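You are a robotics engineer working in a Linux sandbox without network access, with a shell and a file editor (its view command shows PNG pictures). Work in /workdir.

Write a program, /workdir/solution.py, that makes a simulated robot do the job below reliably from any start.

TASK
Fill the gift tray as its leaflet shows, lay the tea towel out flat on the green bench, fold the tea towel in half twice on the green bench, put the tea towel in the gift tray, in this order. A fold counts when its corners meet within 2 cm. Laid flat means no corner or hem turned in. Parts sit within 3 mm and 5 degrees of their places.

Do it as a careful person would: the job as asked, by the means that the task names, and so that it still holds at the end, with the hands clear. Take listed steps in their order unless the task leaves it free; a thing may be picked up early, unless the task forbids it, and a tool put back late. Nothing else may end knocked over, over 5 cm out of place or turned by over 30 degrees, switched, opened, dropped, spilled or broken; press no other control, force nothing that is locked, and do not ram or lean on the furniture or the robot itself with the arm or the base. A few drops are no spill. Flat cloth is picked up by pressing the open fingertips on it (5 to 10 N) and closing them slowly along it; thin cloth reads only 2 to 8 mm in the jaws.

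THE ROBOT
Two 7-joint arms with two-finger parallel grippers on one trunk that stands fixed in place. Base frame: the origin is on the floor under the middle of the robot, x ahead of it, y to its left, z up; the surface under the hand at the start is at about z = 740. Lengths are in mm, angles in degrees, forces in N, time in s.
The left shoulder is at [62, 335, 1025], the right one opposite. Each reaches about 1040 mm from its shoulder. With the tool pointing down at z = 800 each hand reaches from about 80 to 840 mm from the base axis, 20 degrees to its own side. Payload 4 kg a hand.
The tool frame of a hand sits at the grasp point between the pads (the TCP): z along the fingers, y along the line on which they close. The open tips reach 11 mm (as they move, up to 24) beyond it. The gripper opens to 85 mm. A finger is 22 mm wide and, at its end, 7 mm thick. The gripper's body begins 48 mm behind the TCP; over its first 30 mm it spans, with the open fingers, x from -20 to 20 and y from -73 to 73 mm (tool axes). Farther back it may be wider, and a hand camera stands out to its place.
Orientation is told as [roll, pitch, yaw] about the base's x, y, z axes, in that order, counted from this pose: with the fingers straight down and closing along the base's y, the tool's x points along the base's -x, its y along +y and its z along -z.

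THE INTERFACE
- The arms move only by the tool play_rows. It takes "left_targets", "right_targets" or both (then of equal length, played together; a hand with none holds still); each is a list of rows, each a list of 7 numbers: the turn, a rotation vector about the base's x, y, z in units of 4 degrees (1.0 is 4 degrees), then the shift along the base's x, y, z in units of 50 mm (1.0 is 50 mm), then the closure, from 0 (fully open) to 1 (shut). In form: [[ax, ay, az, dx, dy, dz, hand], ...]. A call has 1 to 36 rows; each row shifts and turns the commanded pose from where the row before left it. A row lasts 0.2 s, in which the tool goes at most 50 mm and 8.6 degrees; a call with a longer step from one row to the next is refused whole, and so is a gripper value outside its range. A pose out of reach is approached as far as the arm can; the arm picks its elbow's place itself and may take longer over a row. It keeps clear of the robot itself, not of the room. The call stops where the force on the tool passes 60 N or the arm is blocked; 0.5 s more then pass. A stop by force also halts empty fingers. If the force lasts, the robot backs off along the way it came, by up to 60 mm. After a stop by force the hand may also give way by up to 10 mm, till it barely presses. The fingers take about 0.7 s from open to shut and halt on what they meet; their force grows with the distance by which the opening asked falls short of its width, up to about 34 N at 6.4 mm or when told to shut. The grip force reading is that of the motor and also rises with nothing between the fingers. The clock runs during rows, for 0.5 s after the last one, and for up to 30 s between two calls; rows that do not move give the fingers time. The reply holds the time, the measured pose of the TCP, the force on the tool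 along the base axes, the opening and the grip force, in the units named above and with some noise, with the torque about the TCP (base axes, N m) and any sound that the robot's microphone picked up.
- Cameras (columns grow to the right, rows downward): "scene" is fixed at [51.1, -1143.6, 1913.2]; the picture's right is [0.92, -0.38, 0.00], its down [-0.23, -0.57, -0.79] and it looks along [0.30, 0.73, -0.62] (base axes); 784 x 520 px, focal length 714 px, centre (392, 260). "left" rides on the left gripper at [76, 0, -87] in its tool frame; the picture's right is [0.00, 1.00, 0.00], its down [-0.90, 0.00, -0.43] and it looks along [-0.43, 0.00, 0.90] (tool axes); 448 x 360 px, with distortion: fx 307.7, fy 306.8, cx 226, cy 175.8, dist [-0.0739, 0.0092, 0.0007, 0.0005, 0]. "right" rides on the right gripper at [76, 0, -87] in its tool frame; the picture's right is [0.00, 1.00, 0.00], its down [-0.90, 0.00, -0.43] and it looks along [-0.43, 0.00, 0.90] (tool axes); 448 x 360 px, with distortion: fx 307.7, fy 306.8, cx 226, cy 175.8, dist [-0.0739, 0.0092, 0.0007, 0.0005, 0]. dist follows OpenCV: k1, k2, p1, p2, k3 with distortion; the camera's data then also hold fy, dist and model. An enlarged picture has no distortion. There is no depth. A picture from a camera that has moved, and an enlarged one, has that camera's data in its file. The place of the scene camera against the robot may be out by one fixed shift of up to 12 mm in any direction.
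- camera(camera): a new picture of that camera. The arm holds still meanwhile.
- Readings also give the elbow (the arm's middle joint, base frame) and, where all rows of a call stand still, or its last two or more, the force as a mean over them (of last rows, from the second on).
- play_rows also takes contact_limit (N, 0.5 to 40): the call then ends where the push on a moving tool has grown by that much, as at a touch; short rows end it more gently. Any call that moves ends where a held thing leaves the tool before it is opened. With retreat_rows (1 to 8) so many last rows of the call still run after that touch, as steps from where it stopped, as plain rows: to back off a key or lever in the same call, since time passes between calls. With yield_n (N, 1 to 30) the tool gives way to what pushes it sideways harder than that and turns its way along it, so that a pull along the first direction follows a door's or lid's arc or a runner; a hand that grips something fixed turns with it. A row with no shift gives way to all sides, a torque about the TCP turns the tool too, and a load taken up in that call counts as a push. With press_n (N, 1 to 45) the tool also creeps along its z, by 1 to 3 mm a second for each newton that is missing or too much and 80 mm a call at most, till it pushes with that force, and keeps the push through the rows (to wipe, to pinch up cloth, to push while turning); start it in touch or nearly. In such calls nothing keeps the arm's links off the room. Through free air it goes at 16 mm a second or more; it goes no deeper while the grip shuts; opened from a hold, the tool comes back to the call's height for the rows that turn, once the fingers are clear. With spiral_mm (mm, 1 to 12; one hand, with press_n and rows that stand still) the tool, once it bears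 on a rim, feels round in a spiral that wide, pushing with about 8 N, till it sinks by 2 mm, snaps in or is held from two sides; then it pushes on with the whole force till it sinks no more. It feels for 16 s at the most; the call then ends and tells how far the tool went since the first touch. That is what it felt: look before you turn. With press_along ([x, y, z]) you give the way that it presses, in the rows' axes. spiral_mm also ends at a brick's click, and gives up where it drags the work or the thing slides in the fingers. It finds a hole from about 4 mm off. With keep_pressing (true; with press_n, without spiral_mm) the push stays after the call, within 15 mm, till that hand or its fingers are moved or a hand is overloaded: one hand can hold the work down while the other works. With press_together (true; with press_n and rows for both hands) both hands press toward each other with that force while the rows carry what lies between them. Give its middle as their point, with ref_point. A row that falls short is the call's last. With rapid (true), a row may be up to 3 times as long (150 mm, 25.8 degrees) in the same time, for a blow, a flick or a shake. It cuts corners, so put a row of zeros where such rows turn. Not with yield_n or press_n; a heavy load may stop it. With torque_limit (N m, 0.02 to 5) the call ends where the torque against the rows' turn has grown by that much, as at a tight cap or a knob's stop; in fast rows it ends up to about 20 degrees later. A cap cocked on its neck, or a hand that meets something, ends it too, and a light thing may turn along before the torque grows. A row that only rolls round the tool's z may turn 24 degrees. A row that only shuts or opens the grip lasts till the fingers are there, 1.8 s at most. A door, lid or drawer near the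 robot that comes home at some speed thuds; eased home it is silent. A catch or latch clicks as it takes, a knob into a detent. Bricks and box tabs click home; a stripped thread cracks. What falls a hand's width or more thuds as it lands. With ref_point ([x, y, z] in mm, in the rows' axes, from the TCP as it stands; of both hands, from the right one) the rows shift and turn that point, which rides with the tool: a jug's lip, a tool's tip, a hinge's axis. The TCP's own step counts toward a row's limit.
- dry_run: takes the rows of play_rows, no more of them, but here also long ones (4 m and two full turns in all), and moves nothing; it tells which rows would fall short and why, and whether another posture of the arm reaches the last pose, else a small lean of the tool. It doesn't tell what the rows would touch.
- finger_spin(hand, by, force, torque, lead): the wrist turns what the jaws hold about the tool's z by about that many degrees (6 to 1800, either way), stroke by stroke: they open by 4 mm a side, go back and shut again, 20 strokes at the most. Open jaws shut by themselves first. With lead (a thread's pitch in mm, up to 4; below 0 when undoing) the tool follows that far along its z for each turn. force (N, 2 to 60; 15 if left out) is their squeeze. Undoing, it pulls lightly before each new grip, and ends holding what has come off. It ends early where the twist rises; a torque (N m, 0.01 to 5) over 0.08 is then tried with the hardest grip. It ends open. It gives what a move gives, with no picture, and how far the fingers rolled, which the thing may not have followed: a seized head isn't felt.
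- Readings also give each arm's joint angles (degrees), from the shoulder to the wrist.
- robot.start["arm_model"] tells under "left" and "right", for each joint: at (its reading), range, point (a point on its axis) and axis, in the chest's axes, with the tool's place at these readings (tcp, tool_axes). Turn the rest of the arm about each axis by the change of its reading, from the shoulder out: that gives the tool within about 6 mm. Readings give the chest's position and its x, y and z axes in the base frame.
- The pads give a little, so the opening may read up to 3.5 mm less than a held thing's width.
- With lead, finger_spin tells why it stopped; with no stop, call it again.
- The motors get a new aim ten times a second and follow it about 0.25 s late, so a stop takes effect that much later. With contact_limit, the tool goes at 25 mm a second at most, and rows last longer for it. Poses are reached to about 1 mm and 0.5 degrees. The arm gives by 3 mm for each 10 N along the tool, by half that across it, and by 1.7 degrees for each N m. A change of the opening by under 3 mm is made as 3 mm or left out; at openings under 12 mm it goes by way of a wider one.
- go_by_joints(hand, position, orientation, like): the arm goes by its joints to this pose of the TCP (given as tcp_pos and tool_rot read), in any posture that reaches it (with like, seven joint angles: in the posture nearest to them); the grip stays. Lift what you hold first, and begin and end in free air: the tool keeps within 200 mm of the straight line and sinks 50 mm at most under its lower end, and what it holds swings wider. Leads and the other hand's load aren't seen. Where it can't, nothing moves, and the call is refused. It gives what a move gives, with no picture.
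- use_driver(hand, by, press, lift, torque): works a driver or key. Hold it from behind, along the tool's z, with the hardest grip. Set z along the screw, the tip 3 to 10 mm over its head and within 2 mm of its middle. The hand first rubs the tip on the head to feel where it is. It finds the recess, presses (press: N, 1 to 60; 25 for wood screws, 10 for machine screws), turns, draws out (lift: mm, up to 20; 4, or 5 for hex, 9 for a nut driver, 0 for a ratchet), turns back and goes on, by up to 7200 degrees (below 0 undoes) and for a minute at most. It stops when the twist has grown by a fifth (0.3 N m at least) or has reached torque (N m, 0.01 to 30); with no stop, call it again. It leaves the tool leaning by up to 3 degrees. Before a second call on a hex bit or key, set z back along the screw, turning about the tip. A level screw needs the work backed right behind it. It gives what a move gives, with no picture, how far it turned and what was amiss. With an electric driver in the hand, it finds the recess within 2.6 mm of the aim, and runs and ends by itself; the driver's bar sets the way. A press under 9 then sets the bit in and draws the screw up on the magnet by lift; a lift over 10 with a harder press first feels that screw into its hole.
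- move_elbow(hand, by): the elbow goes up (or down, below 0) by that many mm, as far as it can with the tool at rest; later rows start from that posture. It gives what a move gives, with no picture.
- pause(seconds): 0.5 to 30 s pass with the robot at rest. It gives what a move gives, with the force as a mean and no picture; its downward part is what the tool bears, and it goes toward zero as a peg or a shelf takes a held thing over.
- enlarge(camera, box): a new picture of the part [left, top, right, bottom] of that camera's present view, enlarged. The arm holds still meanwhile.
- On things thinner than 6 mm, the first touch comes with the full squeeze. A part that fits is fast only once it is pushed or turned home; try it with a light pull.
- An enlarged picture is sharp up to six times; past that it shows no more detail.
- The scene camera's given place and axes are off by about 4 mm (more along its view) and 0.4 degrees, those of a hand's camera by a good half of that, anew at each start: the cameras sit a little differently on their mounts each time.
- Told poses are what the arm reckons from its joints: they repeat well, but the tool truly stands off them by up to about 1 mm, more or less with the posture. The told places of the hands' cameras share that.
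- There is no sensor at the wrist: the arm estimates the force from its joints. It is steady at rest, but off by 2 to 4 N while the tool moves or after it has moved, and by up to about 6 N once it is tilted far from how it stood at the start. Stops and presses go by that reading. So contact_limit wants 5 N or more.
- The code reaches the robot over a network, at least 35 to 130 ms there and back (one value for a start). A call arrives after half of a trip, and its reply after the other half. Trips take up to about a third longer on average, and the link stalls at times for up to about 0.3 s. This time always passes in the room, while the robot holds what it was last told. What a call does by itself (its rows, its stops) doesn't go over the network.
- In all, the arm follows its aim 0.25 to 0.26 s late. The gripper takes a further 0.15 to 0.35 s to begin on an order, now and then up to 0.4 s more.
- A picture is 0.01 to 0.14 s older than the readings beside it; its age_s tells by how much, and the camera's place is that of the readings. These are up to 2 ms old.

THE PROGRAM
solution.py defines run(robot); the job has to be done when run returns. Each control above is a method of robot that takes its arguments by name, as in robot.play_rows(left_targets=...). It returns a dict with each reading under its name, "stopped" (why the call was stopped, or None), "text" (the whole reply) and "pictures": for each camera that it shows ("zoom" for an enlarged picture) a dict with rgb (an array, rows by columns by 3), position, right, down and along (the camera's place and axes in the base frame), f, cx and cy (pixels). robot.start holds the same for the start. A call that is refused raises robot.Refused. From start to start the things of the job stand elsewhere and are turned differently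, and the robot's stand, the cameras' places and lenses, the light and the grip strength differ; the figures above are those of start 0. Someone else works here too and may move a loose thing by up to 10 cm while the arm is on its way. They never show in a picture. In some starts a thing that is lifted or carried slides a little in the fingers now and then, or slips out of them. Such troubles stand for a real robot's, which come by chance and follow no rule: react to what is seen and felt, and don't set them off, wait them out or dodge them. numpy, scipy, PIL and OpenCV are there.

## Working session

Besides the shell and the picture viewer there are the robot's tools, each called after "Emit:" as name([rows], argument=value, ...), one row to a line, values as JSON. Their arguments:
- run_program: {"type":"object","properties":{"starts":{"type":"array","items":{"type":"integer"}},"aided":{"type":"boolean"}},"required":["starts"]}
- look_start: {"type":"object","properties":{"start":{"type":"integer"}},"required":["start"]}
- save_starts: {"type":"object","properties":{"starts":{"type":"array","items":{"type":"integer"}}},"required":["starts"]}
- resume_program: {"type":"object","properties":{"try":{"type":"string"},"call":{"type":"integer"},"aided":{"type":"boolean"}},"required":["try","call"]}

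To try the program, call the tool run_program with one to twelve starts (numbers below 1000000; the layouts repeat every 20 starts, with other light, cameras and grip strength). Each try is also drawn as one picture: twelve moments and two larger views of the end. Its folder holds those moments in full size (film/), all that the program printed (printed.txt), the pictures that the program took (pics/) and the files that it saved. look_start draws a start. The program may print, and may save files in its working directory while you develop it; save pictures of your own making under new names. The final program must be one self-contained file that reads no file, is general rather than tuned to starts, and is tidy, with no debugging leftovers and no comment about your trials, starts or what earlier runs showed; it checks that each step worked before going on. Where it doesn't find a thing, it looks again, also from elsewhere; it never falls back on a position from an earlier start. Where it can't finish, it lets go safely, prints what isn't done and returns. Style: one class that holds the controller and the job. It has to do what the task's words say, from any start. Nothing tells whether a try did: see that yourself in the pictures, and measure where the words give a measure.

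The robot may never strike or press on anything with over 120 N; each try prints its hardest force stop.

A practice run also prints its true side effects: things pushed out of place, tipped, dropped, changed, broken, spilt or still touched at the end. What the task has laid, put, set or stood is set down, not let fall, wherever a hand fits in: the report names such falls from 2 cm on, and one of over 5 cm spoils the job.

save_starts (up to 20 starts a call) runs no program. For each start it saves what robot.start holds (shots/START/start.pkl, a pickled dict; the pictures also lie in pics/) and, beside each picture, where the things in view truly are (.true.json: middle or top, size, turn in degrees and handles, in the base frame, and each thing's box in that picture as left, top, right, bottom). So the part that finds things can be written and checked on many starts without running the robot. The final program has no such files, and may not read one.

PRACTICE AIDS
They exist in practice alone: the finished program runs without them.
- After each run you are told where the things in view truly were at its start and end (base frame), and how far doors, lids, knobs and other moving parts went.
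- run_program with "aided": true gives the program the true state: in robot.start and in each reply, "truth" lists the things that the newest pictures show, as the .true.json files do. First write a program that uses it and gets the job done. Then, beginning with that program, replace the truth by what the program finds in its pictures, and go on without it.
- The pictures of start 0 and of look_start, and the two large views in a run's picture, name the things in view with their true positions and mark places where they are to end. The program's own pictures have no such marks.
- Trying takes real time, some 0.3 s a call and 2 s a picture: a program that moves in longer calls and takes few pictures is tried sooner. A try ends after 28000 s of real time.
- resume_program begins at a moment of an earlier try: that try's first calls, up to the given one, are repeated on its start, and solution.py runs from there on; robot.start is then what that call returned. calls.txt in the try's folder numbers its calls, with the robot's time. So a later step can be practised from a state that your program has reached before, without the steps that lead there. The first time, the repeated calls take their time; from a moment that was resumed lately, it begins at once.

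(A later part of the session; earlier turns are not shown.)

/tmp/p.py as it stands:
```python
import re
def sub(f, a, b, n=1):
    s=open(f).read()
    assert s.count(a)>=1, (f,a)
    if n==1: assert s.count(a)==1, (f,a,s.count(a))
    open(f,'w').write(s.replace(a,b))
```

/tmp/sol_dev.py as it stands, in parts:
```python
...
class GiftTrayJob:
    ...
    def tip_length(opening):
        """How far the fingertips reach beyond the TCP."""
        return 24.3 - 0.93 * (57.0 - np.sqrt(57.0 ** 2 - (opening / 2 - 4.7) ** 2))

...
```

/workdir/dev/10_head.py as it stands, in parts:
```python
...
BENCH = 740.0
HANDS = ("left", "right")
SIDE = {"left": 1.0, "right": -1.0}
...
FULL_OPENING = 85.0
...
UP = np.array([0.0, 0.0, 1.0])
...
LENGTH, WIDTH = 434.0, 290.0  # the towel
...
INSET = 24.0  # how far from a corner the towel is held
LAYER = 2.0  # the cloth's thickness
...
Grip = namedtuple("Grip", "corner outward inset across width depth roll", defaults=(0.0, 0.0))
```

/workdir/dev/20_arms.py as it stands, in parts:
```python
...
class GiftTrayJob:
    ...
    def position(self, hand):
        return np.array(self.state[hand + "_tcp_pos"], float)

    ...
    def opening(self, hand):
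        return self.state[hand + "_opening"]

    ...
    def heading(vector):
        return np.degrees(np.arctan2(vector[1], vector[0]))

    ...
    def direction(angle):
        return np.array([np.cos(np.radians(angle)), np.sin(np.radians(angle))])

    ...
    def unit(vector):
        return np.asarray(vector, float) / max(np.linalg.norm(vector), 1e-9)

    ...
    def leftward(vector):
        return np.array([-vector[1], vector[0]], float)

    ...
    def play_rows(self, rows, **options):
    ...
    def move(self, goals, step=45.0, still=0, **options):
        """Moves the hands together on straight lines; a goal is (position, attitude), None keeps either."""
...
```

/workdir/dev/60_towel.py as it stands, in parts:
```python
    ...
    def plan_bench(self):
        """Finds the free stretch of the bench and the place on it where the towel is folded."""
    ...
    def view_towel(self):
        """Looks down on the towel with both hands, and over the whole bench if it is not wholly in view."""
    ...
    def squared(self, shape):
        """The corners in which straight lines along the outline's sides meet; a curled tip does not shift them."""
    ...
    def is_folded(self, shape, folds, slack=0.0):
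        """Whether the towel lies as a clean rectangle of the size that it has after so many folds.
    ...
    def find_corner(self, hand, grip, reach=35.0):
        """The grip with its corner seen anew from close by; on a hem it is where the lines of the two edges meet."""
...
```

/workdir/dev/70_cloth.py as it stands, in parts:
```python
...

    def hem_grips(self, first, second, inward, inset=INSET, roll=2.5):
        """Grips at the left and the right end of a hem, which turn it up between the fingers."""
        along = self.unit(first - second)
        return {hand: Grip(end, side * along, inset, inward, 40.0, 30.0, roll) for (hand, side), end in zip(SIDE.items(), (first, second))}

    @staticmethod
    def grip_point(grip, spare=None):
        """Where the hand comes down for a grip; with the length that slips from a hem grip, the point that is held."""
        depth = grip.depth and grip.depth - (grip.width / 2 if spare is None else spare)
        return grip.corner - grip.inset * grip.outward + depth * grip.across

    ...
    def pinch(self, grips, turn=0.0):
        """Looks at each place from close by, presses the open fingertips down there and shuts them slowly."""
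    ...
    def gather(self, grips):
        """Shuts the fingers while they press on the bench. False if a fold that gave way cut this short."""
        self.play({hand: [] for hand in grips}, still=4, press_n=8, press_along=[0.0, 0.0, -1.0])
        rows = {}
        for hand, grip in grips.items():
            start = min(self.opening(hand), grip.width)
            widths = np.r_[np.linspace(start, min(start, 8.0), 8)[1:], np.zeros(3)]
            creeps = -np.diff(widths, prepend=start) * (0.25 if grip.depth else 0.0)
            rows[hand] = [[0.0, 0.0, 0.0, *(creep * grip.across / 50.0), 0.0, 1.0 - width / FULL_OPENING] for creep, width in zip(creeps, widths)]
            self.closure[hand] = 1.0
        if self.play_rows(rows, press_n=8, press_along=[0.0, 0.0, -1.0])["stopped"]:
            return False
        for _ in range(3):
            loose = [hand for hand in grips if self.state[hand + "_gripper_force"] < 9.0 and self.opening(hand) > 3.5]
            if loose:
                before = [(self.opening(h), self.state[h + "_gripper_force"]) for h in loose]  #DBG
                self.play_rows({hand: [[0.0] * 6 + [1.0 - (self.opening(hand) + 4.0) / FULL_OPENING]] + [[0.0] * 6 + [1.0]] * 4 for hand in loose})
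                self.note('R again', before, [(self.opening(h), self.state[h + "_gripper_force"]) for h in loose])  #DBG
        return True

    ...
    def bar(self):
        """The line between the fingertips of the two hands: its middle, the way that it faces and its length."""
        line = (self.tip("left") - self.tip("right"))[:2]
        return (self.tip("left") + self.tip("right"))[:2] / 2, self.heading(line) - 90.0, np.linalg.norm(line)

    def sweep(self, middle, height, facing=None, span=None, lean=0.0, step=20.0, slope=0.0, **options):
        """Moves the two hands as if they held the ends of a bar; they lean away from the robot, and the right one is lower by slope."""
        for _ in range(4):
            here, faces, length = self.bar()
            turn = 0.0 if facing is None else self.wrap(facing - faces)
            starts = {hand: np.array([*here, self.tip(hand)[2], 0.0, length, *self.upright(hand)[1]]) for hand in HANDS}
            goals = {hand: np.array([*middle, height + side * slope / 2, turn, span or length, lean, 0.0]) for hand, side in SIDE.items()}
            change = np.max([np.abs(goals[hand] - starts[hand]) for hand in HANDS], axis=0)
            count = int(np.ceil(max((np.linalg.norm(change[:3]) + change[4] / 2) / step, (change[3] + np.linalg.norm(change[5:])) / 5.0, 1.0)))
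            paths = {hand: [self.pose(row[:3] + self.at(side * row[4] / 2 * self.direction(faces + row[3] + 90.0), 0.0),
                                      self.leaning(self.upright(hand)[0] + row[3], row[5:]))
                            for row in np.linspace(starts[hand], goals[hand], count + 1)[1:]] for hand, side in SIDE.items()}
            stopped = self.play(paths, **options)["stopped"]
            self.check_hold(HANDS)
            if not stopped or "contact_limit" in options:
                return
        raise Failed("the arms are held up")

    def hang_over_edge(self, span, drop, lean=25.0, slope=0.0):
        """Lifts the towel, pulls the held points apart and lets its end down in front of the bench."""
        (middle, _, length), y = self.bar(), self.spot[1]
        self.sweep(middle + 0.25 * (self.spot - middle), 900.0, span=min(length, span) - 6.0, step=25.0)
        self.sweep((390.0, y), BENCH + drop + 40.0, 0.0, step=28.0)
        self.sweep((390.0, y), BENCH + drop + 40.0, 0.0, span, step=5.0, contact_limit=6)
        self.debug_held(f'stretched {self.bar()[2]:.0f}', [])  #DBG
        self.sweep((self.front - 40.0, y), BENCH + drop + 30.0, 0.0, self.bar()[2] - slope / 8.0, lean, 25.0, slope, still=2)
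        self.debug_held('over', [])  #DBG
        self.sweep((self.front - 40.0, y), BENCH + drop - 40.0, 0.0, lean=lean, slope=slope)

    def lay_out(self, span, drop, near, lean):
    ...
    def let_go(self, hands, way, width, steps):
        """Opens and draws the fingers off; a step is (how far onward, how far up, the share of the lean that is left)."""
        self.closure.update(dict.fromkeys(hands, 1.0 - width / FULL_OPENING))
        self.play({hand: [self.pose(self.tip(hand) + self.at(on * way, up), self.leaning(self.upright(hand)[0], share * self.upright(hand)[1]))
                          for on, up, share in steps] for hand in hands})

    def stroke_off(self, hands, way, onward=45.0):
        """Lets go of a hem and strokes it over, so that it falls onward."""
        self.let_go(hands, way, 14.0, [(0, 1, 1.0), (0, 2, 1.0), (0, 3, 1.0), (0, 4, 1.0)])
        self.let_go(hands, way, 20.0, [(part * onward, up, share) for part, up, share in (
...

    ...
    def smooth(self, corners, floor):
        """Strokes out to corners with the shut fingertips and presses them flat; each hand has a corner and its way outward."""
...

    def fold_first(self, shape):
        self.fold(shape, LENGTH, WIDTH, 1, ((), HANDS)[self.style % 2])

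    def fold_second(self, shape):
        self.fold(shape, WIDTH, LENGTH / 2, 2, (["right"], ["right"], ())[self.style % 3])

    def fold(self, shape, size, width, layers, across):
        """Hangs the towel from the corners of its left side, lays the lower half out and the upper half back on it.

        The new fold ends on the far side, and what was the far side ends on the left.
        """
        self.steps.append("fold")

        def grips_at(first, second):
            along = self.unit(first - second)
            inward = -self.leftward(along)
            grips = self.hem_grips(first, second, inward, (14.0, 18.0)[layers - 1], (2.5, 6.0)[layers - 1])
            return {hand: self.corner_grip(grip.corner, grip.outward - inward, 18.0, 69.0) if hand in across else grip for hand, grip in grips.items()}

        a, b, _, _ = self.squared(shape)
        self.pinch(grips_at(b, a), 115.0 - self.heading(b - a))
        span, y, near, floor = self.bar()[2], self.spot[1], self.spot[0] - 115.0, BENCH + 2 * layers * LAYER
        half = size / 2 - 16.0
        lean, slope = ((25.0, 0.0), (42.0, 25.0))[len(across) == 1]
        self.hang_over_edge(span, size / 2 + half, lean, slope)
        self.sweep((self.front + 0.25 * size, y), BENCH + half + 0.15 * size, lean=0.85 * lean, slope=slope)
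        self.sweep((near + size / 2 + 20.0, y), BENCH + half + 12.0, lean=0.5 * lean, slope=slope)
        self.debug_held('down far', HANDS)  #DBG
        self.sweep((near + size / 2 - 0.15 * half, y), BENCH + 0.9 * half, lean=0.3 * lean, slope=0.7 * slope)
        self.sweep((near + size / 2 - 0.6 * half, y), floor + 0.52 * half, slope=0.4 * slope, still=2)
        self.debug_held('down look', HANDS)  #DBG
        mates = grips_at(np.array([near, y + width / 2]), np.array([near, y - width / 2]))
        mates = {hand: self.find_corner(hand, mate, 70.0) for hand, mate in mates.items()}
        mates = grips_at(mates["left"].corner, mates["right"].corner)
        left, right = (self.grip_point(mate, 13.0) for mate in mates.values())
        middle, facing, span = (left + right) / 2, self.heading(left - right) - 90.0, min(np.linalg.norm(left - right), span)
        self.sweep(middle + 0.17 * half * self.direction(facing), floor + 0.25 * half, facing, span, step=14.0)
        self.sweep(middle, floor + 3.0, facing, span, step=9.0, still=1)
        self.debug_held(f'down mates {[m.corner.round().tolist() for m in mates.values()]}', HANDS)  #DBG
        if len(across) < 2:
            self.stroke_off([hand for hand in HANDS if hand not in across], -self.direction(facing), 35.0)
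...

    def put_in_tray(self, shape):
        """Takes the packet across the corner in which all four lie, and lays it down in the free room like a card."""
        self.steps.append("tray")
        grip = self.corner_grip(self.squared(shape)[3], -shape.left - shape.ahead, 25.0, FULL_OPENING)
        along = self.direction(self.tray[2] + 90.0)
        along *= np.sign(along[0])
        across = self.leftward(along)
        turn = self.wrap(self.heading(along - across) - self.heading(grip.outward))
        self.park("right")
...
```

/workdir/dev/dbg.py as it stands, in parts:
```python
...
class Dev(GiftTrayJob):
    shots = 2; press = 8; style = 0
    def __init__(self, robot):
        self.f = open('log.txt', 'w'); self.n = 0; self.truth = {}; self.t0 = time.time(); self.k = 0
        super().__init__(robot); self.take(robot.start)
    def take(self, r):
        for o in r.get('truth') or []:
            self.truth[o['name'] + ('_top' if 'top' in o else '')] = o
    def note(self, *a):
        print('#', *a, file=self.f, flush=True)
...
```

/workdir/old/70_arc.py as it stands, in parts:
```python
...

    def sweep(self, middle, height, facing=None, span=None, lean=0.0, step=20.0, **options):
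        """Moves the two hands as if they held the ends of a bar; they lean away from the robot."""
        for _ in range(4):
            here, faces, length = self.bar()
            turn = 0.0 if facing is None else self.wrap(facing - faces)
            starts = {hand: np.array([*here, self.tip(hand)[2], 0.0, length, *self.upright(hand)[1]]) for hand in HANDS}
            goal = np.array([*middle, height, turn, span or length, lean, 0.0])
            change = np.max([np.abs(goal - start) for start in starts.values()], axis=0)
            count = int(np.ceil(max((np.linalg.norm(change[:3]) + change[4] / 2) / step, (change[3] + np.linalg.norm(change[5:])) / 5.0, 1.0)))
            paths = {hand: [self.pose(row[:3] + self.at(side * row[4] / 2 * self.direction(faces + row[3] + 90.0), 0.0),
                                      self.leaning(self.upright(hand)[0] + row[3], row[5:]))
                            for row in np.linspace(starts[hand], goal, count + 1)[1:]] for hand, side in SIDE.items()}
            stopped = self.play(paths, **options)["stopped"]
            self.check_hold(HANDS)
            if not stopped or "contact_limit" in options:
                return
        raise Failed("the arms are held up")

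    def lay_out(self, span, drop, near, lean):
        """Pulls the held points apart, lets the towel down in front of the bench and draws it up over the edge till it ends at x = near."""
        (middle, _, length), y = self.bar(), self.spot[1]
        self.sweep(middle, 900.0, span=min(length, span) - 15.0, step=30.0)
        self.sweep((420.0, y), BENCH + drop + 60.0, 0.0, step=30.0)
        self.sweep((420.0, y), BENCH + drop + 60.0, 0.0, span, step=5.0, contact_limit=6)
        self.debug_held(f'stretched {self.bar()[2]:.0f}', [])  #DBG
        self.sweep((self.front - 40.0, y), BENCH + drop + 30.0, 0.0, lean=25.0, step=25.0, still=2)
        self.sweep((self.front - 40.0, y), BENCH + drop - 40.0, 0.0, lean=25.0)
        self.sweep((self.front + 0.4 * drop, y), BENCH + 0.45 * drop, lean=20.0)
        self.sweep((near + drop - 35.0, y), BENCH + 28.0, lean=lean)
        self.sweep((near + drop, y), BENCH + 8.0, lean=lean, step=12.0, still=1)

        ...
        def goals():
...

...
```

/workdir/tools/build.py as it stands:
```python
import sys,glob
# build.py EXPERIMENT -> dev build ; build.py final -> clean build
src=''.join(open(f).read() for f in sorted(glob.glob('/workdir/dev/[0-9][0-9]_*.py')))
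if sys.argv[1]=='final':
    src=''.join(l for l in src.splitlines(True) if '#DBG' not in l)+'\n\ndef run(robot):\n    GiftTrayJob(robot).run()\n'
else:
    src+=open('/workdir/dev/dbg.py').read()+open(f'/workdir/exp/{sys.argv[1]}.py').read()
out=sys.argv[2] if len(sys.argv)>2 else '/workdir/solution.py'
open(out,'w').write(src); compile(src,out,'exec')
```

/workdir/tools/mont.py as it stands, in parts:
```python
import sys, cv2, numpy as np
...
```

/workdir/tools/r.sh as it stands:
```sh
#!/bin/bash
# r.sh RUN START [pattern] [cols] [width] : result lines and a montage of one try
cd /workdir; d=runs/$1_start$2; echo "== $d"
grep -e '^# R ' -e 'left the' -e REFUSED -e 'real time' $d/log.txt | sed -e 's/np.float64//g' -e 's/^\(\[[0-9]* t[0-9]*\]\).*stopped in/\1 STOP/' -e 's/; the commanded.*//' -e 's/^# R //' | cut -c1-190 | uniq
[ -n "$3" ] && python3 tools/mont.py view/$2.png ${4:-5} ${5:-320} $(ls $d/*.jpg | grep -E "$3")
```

View /workdir/view/7.png

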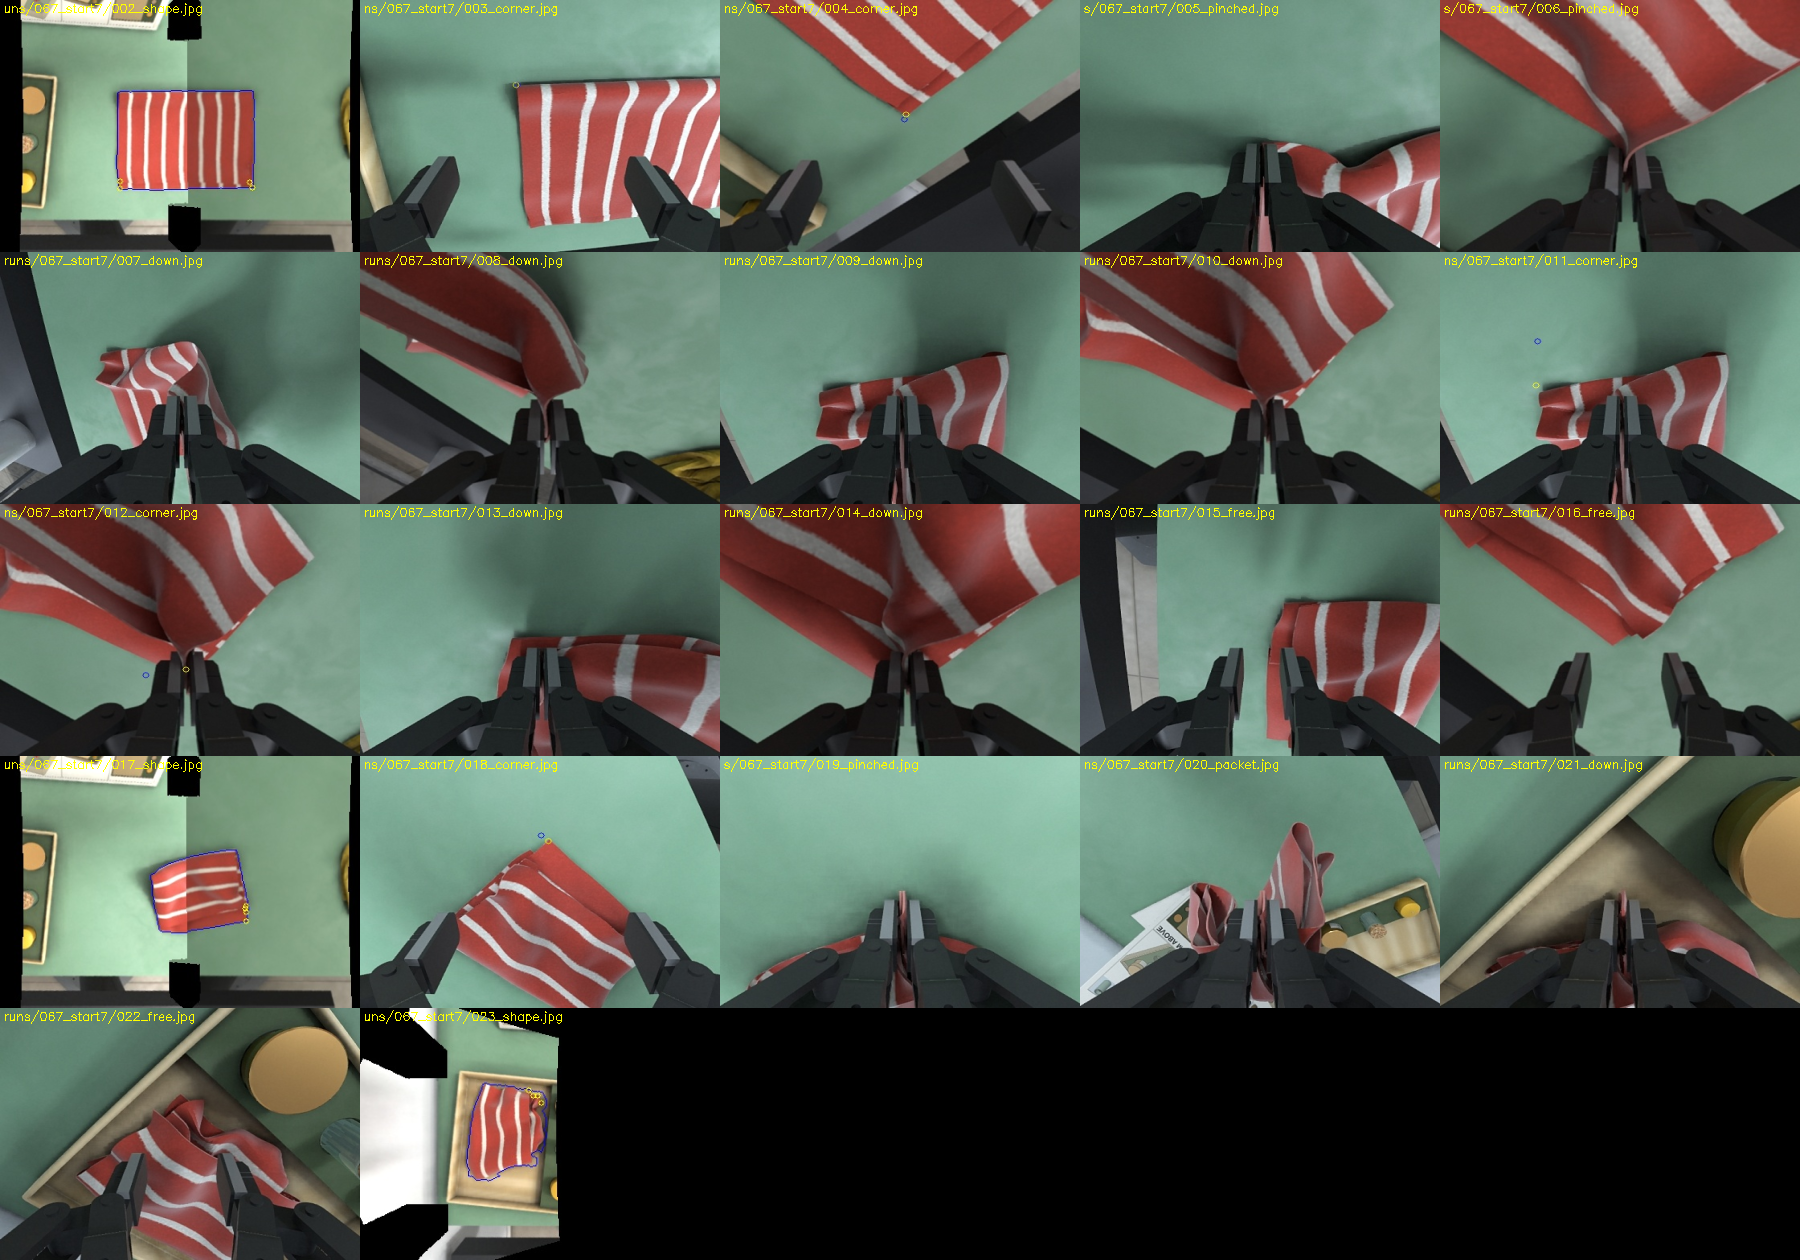

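```bash
cd /workdir && cat > exp/p1.py <<'E'
def experiment(j):
    j.refind(); j.plan_bench()
    shape=j.view_towel(); a,b,c,d=j.squared(shape)
    j.find_corner=lambda hand,grip,reach=0: grip
    j.check_hold=lambda hands: None
    X=np.array([1.0,0]); Y=np.array([0,1.0])
    rounds=[((14,30,8.0),(14,55,4.0)), ((150,42,5.0),(150,30,4.0)), ((80,55,6.0),(80,36,9.0))]
    for (il,dl,rl),(ir,dr,rr) in rounds:
        grips={'left':Grip(a,-X,il,-Y,dl+8.0,dl,rl),'right':Grip(d,-X,ir,Y,dr+8.0,dr,rr)}
        j.note('R TEST',(il,dl,rl),(ir,dr,rr))
        j.pinch(grips)
        j.move({h:(j.position(h)+(0,-12*SIDE[h],45),None) for h in HANDS},step=15.0,still=1)
        j.debug_held('lifted',HANDS)
        j.move({h:(j.position(h)+(0,12*SIDE[h],-41),None) for h in HANDS},step=15.0,still=1)
        j.stroke_off(['left'],Y,35.0); j.stroke_off(['right'],-Y,35.0)
        j.debug_held('free',HANDS)
        shape=j.view_towel(); a,b,c,d=j.squared(shape)
E
python3 tools/build.py p1
```

```text
(no output)
```

Emit:
resume_program(try="064_start7", call=350, aided=true)

```text
start 7: the program ran to its end; ended at 581 s after 81 calls; force stops 0; side effects: none; picture: runs/068_start7/film.png
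truly, at the start (base frame, mm): gift tray middle [419.0, 304.0, 755.0], turned -96.0 degrees; candle tin middle [538.0, 96.0, 761.0], turned -69.0 degrees; match jar middle [608.0, 135.0, 769.0], turned -74.0 degrees; beeswax votive middle [452.0, 69.0, 765.0], turned 117.0 degrees; tin lid middle [286.0, 15.0, 746.0], turned -87.0 degrees; jar cork middle [370.0, 39.0, 751.0], turned 32.0 degrees; tea towel middle [380.0, -123.0, 761.0], its own corners [[476.0, -21.0, 751.0], [485.0, -76.0, 746.0], [312.0, -248.0, 741.0], [407.0, -42.0, 762.0]], 21% lying open; green bench top [588.0, -244.0, 740.0], turned -90.0 degrees; gift tray top [422.0, 342.0, 744.0], turned -96.0 degrees; gift tray leaflet middle [761.0, 136.0, 873.0], turned -94.0 degrees
truly, at the end (base frame, mm): gift tray middle [419.0, 304.0, 755.0], turned -96.0 degrees; match jar middle [406.0, 209.0, 777.0], turned -74.0 degrees; beeswax votive middle [325.0, 217.0, 773.0], turned 117.0 degrees; tin lid middle [491.0, 201.0, 787.0], turned -87.0 degrees; jar cork middle [406.0, 209.0, 808.0], turned 32.0 degrees; tea towel middle [406.0, -131.0, 744.0], its own corners [[318.0, -264.0, 747.0], [338.0, 11.0, 747.0], [301.0, 7.0, 741.0], [298.0, -268.0, 747.0]], 49% lying open; green bench top [588.0, -244.0, 740.0], turned -90.0 degrees; yellow t-shirt middle [472.0, -568.0, 775.0], its own corners (two of the hem, then the upper outer ends) [[392.0, -564.0, 743.0], [468.0, -546.0, 742.0], [490.0, -667.0, 741.0], [412.0, -496.0, 743.0]], the middle of its top edge [565.0, -621.0, 742.0], 17% lying open; gift tray leaflet middle [761.0, 136.0, 873.0], turned -94.0 degrees
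```

```bash
cd /workdir; tools/r.sh 068 7 'pinched|lifted|free' 6 300
```

```text
== runs/068_start7
zone [-468.  144.] [ 455. -135.] 656.0
view TRUE [[314,-275,744],[315,11,750],[300,12,745],[302,-282,743]] open 0.52 top 758 d [286,294,14,16,287,293]
TEST (14, 30, 8.0) (14, 55, 4.0)
pinched 23 [1.9, 3.6] [[313, -4, 742], [318, -242, 742]] TRUE [[313,-243,746],[320,-2,753],[298,-1,740],[304,-243,743]] open 0.48 top 762 d [241,242,9,26,243,242]
lifted 26 [1.9, 3.6] [[311, -15, 783], [318, -230, 784]] TRUE [[313,-231,788],[318,-14,795],[295,9,744],[304,-231,785]] open 0.47 top 804 d [217,244,9,60,245,218]
free 33 [19.9, 19.6] [[312, 31, 811], [318, -278, 813]] TRUE [[312,-269,760],[314,10,754],[296,15,743],[303,-264,757]] open 0.51 top 760 d [279,279,11,22,285,274]
view TRUE [[312,-269,760],[314,10,754],[296,15,743],[303,-264,757]] open 0.51 top 760 d [279,279,11,22,285,274]
TEST (150, 42, 5.0) (150, 30, 4.0)
pinched 45 [2.4, 0.0] [[446, -13, 742], [448, -254, 742]] TRUE [[314,-270,748],[330,15,752],[305,19,742],[303,-274,746]] open 0.47 top 770 d [285,293,12,27,289,290]
[46 t533] STOP row 3 (right hand): the held thing left the tool
lifted 48 [2.4, 0.0] [[445, -20, 769], [446, -244, 770]] TRUE [[311,-269,751],[334,13,753],[301,18,743],[300,-272,749]] open 0.49 top 790 d [283,290,12,35,287,287]
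free 55 [19.9, 18.8] [[445, 26, 796], [446, -291, 798]] TRUE [[308,-270,747],[328,14,754],[300,14,744],[297,-278,749]] open 0.51 top 758 d [285,292,14,30,284,294]
view TRUE [[308,-270,747],[328,14,754],[300,14,744],[297,-278,749]] open 0.51 top 758 d [285,292,14,30,284,294]
TEST (80, 55, 6.0) (80, 36, 9.0)
pinched 67 [3.1, 1.6] [[381, -23, 743], [377, -254, 742]] TRUE [[311,-254,746],[346,3,742],[309,-8,741],[301,-264,749]] open 0.46 top 765 d [259,256,14,39,246,271]
lifted 70 [2.9, 1.6] [[381, -34, 785], [377, -241, 785]] TRUE [[320,-264,750],[350,-6,785],[305,5,741],[299,-266,751]] open 0.48 top 797 d [262,271,21,64,270,267]
free 77 [19.6, 20.4] [[381, 12, 813], [377, -290, 812]] TRUE [[318,-264,747],[338,11,747],[301,7,741],[298,-268,747]] open 0.49 top 760 d [276,275,20,38,272,282]
view TRUE [[318,-264,747],[338,11,747],[301,7,741],[298,-268,747]] open 0.49 top 760 d [276,275,20,38,272,282]
# real time 237
```

View /workdir/view/7.png

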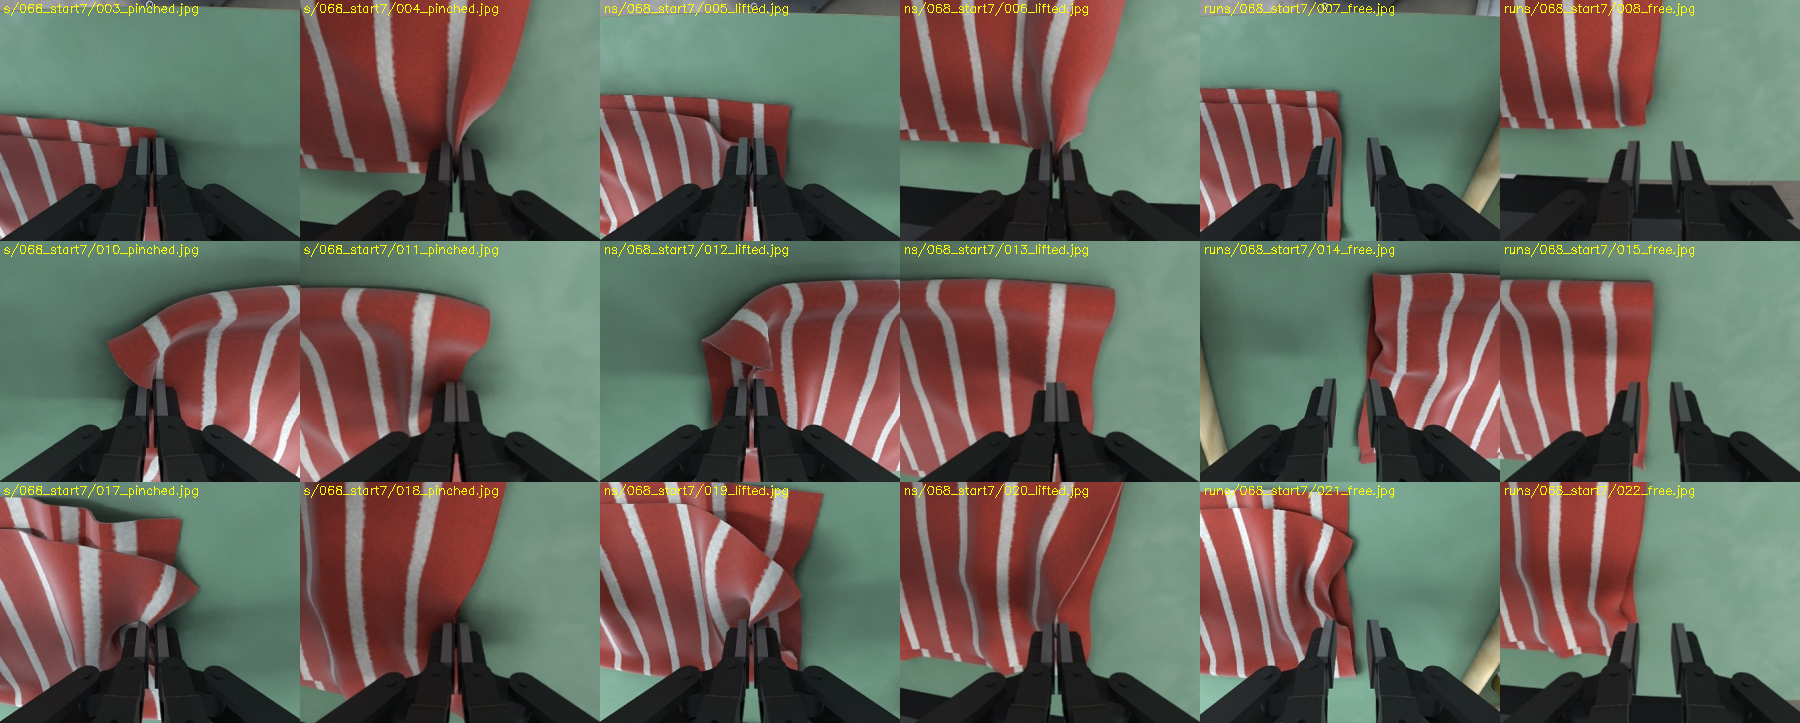

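```bash
cd /workdir && python3 - <<'E'
exec(open('/tmp/p.py').read())
f='dev/70_cloth.py'
sub(f,'''    def hem_grips(self, first, second, inward, inset=INSET, roll=2.5):
        """Grips at the left and the right end of a hem, which turn it up between the fingers."""
        along = self.unit(first - second)
        return {hand: Grip(end, side * along, inset, inward, 40.0, 30.0, roll) for (hand, side), end in zip(SIDE.items(), (first, second))}
''','''    def hem_grips(self, first, second, inward, inset=INSET, depth=30.0, roll=2.5):
        """Grips at the left and the right end of a hem, which gather it into a pleat between the fingers."""
        along = self.unit(first - second)
        return {hand: Grip(end, side * along, inset, inward, depth + 10.0, depth, roll) for (hand, side), end in zip(SIDE.items(), (first, second))}
''')
sub(f,'(0.25 if grip.depth else 0.0)','(self.creep if grip.depth > 40 else 0.25 if grip.depth else 0.0)')
s=open(f).read()
a=s.index('    def fold_first(self, shape):'); b=s.index('    def put_in_tray(self, shape):')
new='''    def fold_first(self, shape):
        self.fold(shape, LENGTH, WIDTH, 1, 30.0, 2.5, 16.0)

    def fold_second(self, shape):
        self.fold(shape, WIDTH, LENGTH / 2, 2, 55.0, 3.0, 10.0)

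    def fold(self, shape, size, width, layers, depth, roll, spare):
        """Hangs the towel from the corners of its left side, lays the lower half out and the upper half back on it.

        The new fold ends on the far side, and what was the far side ends on the left.
        """
        self.steps.append("fold")

        def grips_at(first, second):
            grips = self.hem_grips(first, second, -self.leftward(self.unit(first - second)), 14.0, depth, roll)
            return {**grips, "left": grips["left"]._replace(inset=6.0 + 8.0 * layers)}

        a, b, _, _ = self.squared(shape)
        self.pinch(grips_at(b, a), 115.0 - self.heading(b - a))
        span, y, near, floor = self.bar()[2], self.spot[1], self.spot[0] - 115.0, BENCH + 2 * layers * LAYER
        half = size / 2 - depth + spare
        self.hang_over_edge(span, size / 2 + half)
        self.sweep((self.front + 0.25 * size, y), BENCH + half + 0.15 * size, lean=12.0)
        self.sweep((near + 0.62 * size, y), BENCH + half + 12.0)
        self.debug_held('down far', HANDS)  #DBG
        self.sweep((near + size / 2 - 0.15 * half, y), BENCH + 0.9 * half)
        self.sweep((near + size / 2 - 0.5 * half, y), floor + 0.6 * half, still=2)
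        mates = grips_at(np.array([near, y + width / 2]), np.array([near, y - width / 2]))
        mates = {hand: self.find_corner(hand, mate, 70.0) for hand, mate in mates.items()}
        mates = grips_at(mates["left"].corner, mates["right"].corner)
        left, right = (self.grip_point(mate, spare) for mate in mates.values())
        middle, facing, span = (left + right) / 2, self.heading(left - right) - 90.0, min(np.linalg.norm(left - right), span)
        self.sweep(middle + 0.17 * half * self.direction(facing), floor + 0.25 * half, facing, span, step=14.0)
        self.sweep(middle, floor + 3.0, facing, span, step=9.0, still=1)
        self.debug_held(f'down mates {[m.corner.round().tolist() for m in mates.values()]}', HANDS)  #DBG
        self.open_pleat(-self.direction(facing), depth)
        self.debug_held('free', HANDS)  #DBG
        self.smooth({hand: (mate.corner, self.direction(facing + 135.0 * SIDE[hand])) for hand, mate in mates.items()}, floor)

    def open_pleat(self, way, depth):
        """Opens both hands with the inner fingers at rest, so that the hem unfolds onward, and lifts them."""
        start = min(self.opening(hand) for hand in HANDS)
        widths = np.linspace(start, depth + 10.0, 7)
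        rows = [[0.0, 0.0, 0.0, *(more / 2 * way / 50.0), (self.tip_length(width) - self.tip_length(width - more)) / 50.0, 1.0 - width / FULL_OPENING]
                for more, width in zip(np.diff(widths), widths[1:])]
        self.closure.update(dict.fromkeys(HANDS, rows[-1][-1]))
        self.play_rows(dict.fromkeys(HANDS, rows[:1] + [[0.0] * 6 + rows[0][-1:]] + rows[1:]))
        self.move({hand: (self.position(hand) + 65.0 * UP, None) for hand in HANDS}, step=22.0)

'''
open(f,'w').write(s[:a]+new+s[b:])
sub('dev/dbg.py','style = 0','style = 0; creep = 0.4')
E
grep -n -A4 'def tip_length' dev/*.py; python3 tools/build.py m6
```

```text
dev/30_see.py:65:    def tip_length(opening):
dev/30_see.py-66-        """How far the fingertips reach beyond the TCP."""
dev/30_see.py-67-        return 24.3 - 0.93 * (57.0 - np.sqrt(57.0 ** 2 - (opening / 2 - 4.7) ** 2))
dev/30_see.py-68-
dev/30_see.py-69-    @staticmethod
```

Emit:
resume_program(try="064_start7", call=350, aided=true)

```text
start 7: the program ran to its end; ended at 585 s after 84 calls; force stops 0; side effects: none; picture: runs/069_start7/film.png
truly, at the start (base frame, mm): gift tray middle [419.0, 304.0, 755.0], turned -96.0 degrees; candle tin middle [538.0, 96.0, 761.0], turned -69.0 degrees; match jar middle [608.0, 135.0, 769.0], turned -74.0 degrees; beeswax votive middle [452.0, 69.0, 765.0], turned 117.0 degrees; tin lid middle [286.0, 15.0, 746.0], turned -87.0 degrees; jar cork middle [370.0, 39.0, 751.0], turned 32.0 degrees; tea towel middle [380.0, -123.0, 761.0], its own corners [[476.0, -21.0, 751.0], [485.0, -76.0, 746.0], [312.0, -248.0, 741.0], [407.0, -42.0, 762.0]], 21% lying open; green bench top [588.0, -244.0, 740.0], turned -90.0 degrees; gift tray top [422.0, 342.0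, 744.0], turned -96.0 degrees; gift tray leaflet middle [761.0, 136.0, 873.0], turned -94.0 degrees
truly, at the end (base frame, mm): gift tray middle [419.0, 304.0, 755.0], turned -96.0 degrees; candle tin middle [491.0, 201.0, 769.0], turned -69.0 degrees; match jar middle [406.0, 209.0, 777.0], turned -74.0 degrees; beeswax votive middle [325.0, 217.0, 773.0], turned 117.0 degrees; tin lid middle [491.0, 201.0, 787.0], turned -87.0 degrees; jar cork middle [406.0, 209.0, 808.0], turned 32.0 degrees; tea towel middle [458.0, 341.0, 762.0], its own corners [[517.0, 265.0, 752.0], [512.0, 275.0, 769.0], [515.0, 269.0, 769.0], [503.0, 255.0, 745.0]], 18% lying open; yellow t-shirt middle [472.0, -568.0, 775.0], its own corners (two of the hem, then the upper outer ends) [[392.0, -564.0, 743.0], [468.0, -546.0, 742.0], [490.0, -667.0, 741.0], [412.0, -496.0, 743.0]], the middle of its top edge [565.0, -621.0, 742.0], 17% lying open; folded yellow t-shirt middle [460.0, -835.0, 771.0], turned -89.0 degrees; folded yellow t-shirt middle [457.0, -832.0, 750.0], turned -91.0 degrees; gift tray leaflet middle [761.0, 136.0, 873.0], turned -94.0 degrees
```

```bash
cd /workdir; tools/r.sh 069 7 'shape|pinched|down|free|corner|packet' 6 300
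```

```text
== runs/069_start7
zone [-468.  144.] [ 455. -135.] 656.0
view TRUE [[314,-275,744],[315,11,750],[300,12,745],[302,-282,743]] open 0.52 top 758 d [286,294,14,16,287,293]
folded? 1 [300. 216. 300. 212.] gaps [6. 1. 3. 1.] 1.013 [0.98, 0.98, 0.98, 0.95]
HALF 15
again [(4.0, 8.4)] [(3.1, 22.9)]
pinched 26 [4.3, 3.1] [[494, -32, 742], [317, -28, 743]] TRUE [[316,-266,744],[324,-28,749],[318,-28,760],[304,-273,743]] open 0.44 top 771 d [238,246,14,13,239,246]
stretched 176 30 [] [] TRUE [[388,-247,788],[389,-217,1032],[390,-222,1042],[395,-235,770]] open 0.07 top 1055 d [246,272,23,11,255,263]
over 32 [] [] TRUE [[206,-250,777],[199,-218,1021],[204,-222,1029],[214,-234,756]] open 0.08 top 1043 d [246,273,28,10,254,266]
down far 37 [4.0, 3.1] [[519, -46, 852], [520, -224, 851]] TRUE [[354,-250,741],[519,-218,858],[520,-222,868],[331,-235,741]] open 0.36 top 881 d [205,228,27,11,211,222]
down mates [[321.0, -36.0], [334.0, -250.0]] 45 [4.0, 3.1] [[367, -56, 751], [378, -233, 752]] TRUE [[355,-254,741],[377,-227,758],[378,-232,768],[331,-239,741]] open 0.26 top 781 d [39,55,2
free 49 [65.5, 65.5] [[337, -58, 810], [348, -234, 810]] TRUE [[358,-252,741],[354,-228,756],[361,-231,764],[332,-244,741]] open 0.27 top 774 d [29,39,27,11,31,31]
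view TRUE [[358,-252,741],[351,-228,745],[355,-236,759],[331,-244,741]] open 0.27 top 767 d [25,31,28,17,24,26]
folded? 2 [217. 147. 225. 149.] gaps [ 6.  4.  4. 14.] 1.011 [0.96, 0.99, 0.86, 0.73]
PACKET 58
pinched 68 [4.8] [[346, -225, 741]] TRUE [[336,-243,753],[347,-220,778],[347,-223,774],[339,-236,743]] open 0.23 top 783 d [36,35,13,5,31,39]
packet 72 [4.8] [[423, -78, 1080]] TRUE [[413,-96,1092],[424,-73,1117],[424,-77,1113],[416,-89,1081]] open 0.11 top 1120 d [36,35,13,6,30,40]
down 80 [4.8] [[508, 282, 750]] TRUE [[520,267,761],[504,285,786],[508,283,783],[516,271,752]] open 0.17 top 803 d [35,34,11,5,30,39]
free 82 [37.6] [[508, 281, 815]] TRUE [[517,265,752],[512,275,769],[515,269,769],[503,255,745]] open 0.18 top 799 d [20,30,19,7,18,33]
view TRUE [[517,265,752],[512,275,769],[515,269,769],[503,255,745]] open 0.18 top 799 d [20,30,19,7,18,33]
in tray 1.0 0.82
# real time 445
```

View /workdir/view/7.png

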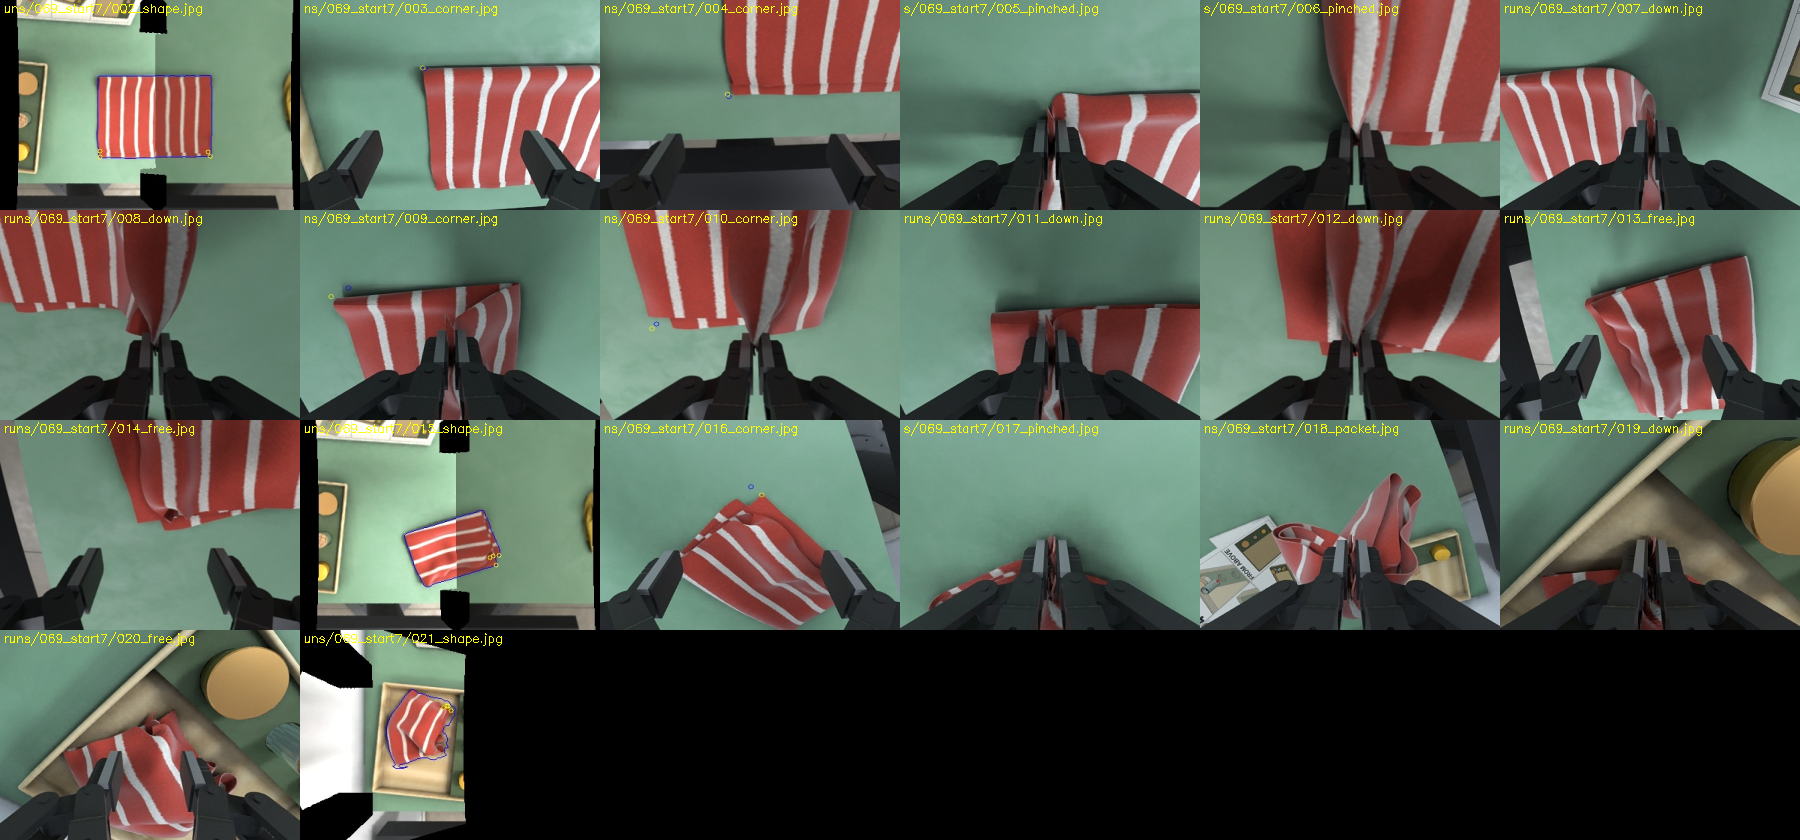

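```bash
cd /workdir && cp dev/70_cloth.py old/70_zlay.py && python3 - <<'E'
exec(open('/tmp/p.py').read())
f='dev/70_cloth.py'
sub(f,'''def sweep(self, middle, height, facing=None, span=None, lean=0.0, step=20.0, slope=0.0, **options):
        """Moves the two hands as if they held the ends of a bar; they lean away from the robot, and the right one is lower by slope."""''','''def sweep(self, middle, height, facing=None, span=None, lean=0.0, step=20.0, **options):
        """Moves the two hands as if they held the ends of a bar; they lean the way that it faces."""''')
sub(f,'''            goals = {hand: np.array([*middle, height + side * slope / 2, turn, span or length, lean, 0.0]) for hand, side in SIDE.items()}
            change = np.max([np.abs(goals[hand] - starts[hand]) for hand in HANDS], axis=0)''','''            goal = np.array([*middle, height, turn, span or length, *(lean * self.direction(faces + turn))])
            change = np.max([np.abs(goal - start) for start in starts.values()], axis=0)''')
sub(f,'np.linspace(starts[hand], goals[hand], count + 1)','np.linspace(starts[hand], goal, count + 1)')
sub(f,'''def hang_over_edge(self, span, drop, lean=25.0, slope=0.0):''','''def hang_over_edge(self, span, drop):''')
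sub(f,'''        self.sweep((self.front - 40.0, y), BENCH + drop + 30.0, 0.0, self.bar()[2] - slope / 8.0, lean, 25.0, slope, still=2)
        self.debug_held('over', [])  #DBG
        self.sweep((self.front - 40.0, y), BENCH + drop - 40.0, 0.0, lean=lean, slope=slope)
''','''        self.sweep((self.front - 40.0, y), BENCH + drop + 30.0, 0.0, lean=25.0, step=25.0, still=2)
        self.sweep((self.front - 40.0, y), BENCH + drop - 40.0, 0.0, lean=25.0)
''')
E
cat > exp/f1.py <<'E'
def flip(j, shape, depth=50.0, roll=3.0, spare=6.0, lean=26.0):
    j.steps.append('fold')
    a,b,c,d=j.squared(shape)
    way=j.unit(a+b-c-d)
    def grips_at(far,near,inward):
        g=j.hem_grips(far,near,inward,14.0,depth,roll)
        return {**g,'left':g['left']._replace(inset=22.0)}
    j.pinch(grips_at(c,d,j.leftward(j.unit(c-d))))
    start,facing,span=j.bar(); floor=BENCH+8.0
    mates=grips_at(b,a,-j.leftward(j.unit(b-a)))
    def goal():
        left,right=(j.grip_point(m,spare) for m in mates.values())
        return (left+right)/2, j.heading(left-right)-90.0, min(np.linalg.norm(left-right),span)
    end=goal()[0]; half=np.linalg.norm(end-start)/2
    for part,height,share in ((0.08,0.4,0.0),(0.25,0.75,0.2),(0.5,0.92,0.5),(0.75,0.75,0.5)):
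        j.sweep(start+part*(end-start),floor+height*half,lean=-share*lean,step=14.0,still=2*(part==0.75))
    mates={h:j.find_corner(h,m,45.0) for h,m in mates.items()}
    mates=grips_at(mates['left'].corner,mates['right'].corner,-way)
    end,facing,span=goal()
    j.sweep(end-0.15*half*way,floor+0.35*half,facing,span,-lean,12.0)
    j.sweep(end,floor+6.0,facing,span,-lean,9.0,still=1)
    j.debug_held(f'down mates {[m.corner.round().tolist() for m in mates.values()]}',HANDS)
    j.let_go(HANDS, way, 16.0, [(0, 1, 1.0), (0, 2, 1.0), (0, 2, 1.0), (0, 2, 1.0)])
    j.debug_held('down open',HANDS)
    j.let_go(HANDS, way, 22.0, [(part*70.0, up, share) for part, up, share in (
            (0.12, 1, 0.95), (0.25, 2, 0.9), (0.4, 4, 0.85), (0.55, 8, 0.75), (0.7, 14, 0.7), (0.85, 23, 0.65), (1.0, 40, 0.5), (1.0, 75, 0.0))])
    j.debug_held('free',HANDS)
def experiment(j):
    j.refind(); j.plan_bench()
    shape=j.view_towel()
    flip(j,shape)
    shape=j.view_towel(); j.is_folded(shape,2); j.note('R PACKET',j.n)
E
python3 tools/build.py f1
```

```text
(no output)
```

Emit:
resume_program(try="064_start7", call=350, aided=true)

```text
start 7: the program ran to its end; ended at 496 s after 25 calls; force stops 0; side effects: none; picture: runs/070_start7/film.png
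truly, at the start (base frame, mm): gift tray middle [419.0, 304.0, 755.0], turned -96.0 degrees; candle tin middle [538.0, 96.0, 761.0], turned -69.0 degrees; match jar middle [608.0, 135.0, 769.0], turned -74.0 degrees; beeswax votive middle [452.0, 69.0, 765.0], turned 117.0 degrees; tin lid middle [286.0, 15.0, 746.0], turned -87.0 degrees; jar cork middle [370.0, 39.0, 751.0], turned 32.0 degrees; tea towel middle [380.0, -123.0, 761.0], its own corners [[476.0, -21.0, 751.0], [485.0, -76.0, 746.0], [312.0, -248.0, 741.0], [407.0, -42.0, 762.0]], 21% lying open; green bench top [588.0, -244.0, 740.0], turned -90.0 degrees; gift tray top [422.0, 342.0, 744.0], turned -96.0 degrees; gift tray leaflet middle [761.0, 136.0, 873.0], turned -94.0 degrees
truly, at the end (base frame, mm): gift tray middle [419.0, 304.0, 755.0], turned -96.0 degrees; candle tin middle [491.0, 201.0, 769.0], turned -69.0 degrees; tin lid middle [491.0, 201.0, 787.0], turned -87.0 degrees; tea towel middle [409.0, -132.0, 742.0], its own corners [[314.0, -275.0, 744.0], [315.0, 11.0, 750.0], [300.0, 12.0, 745.0], [302.0, -282.0, 743.0]], 52% lying open; green bench top [588.0, -244.0, 740.0], turned -90.0 degrees; yellow t-shirt middle [472.0, -568.0, 775.0], its own corners (two of the hem, then the upper outer ends) [[392.0, -564.0, 743.0], [468.0, -546.0, 742.0], [490.0, -667.0, 741.0], [412.0, -496.0, 743.0]], the middle of its top edge [565.0, -621.0, 742.0], 17% lying open; gift tray leaflet middle [761.0, 136.0, 873.0], turned -94.0 degrees
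CRASH ))
    ~~~~~~~^^^^^^^^^^^^^^^^^^^^^^^^^^^^^^^^^^^^^^^
  File "solution.py", line 1048, in pinch
    self.check_hold(grips)
    ~~~~~~~~~~~~~~~^^^^^^^
  File "solution.py", line 1075, in check_hold
    raise Failed("the towel is not in the fingers")
<run_path>.Failed: the towel is not in the fingers
```

```bash
cd /workdir; tools/r.sh 070 7 'shape|pinched|down|free|corner|packet' 5 360
```

```text
== runs/070_start7
zone [-468.  144.] [ 454. -135.] 654.0
view TRUE [[314,-275,744],[315,11,750],[300,12,745],[302,-282,743]] open 0.52 top 758 d [286,294,14,16,287,293]
pinched 25 [0.0, 0.0] [[476, -109, 973], [360, -258, 938]] TRUE [[314,-275,744],[315,11,750],[300,12,745],[302,-282,743]] open 0.52 top 758 d [286,294,14,16,287,293]
# real time 48
```

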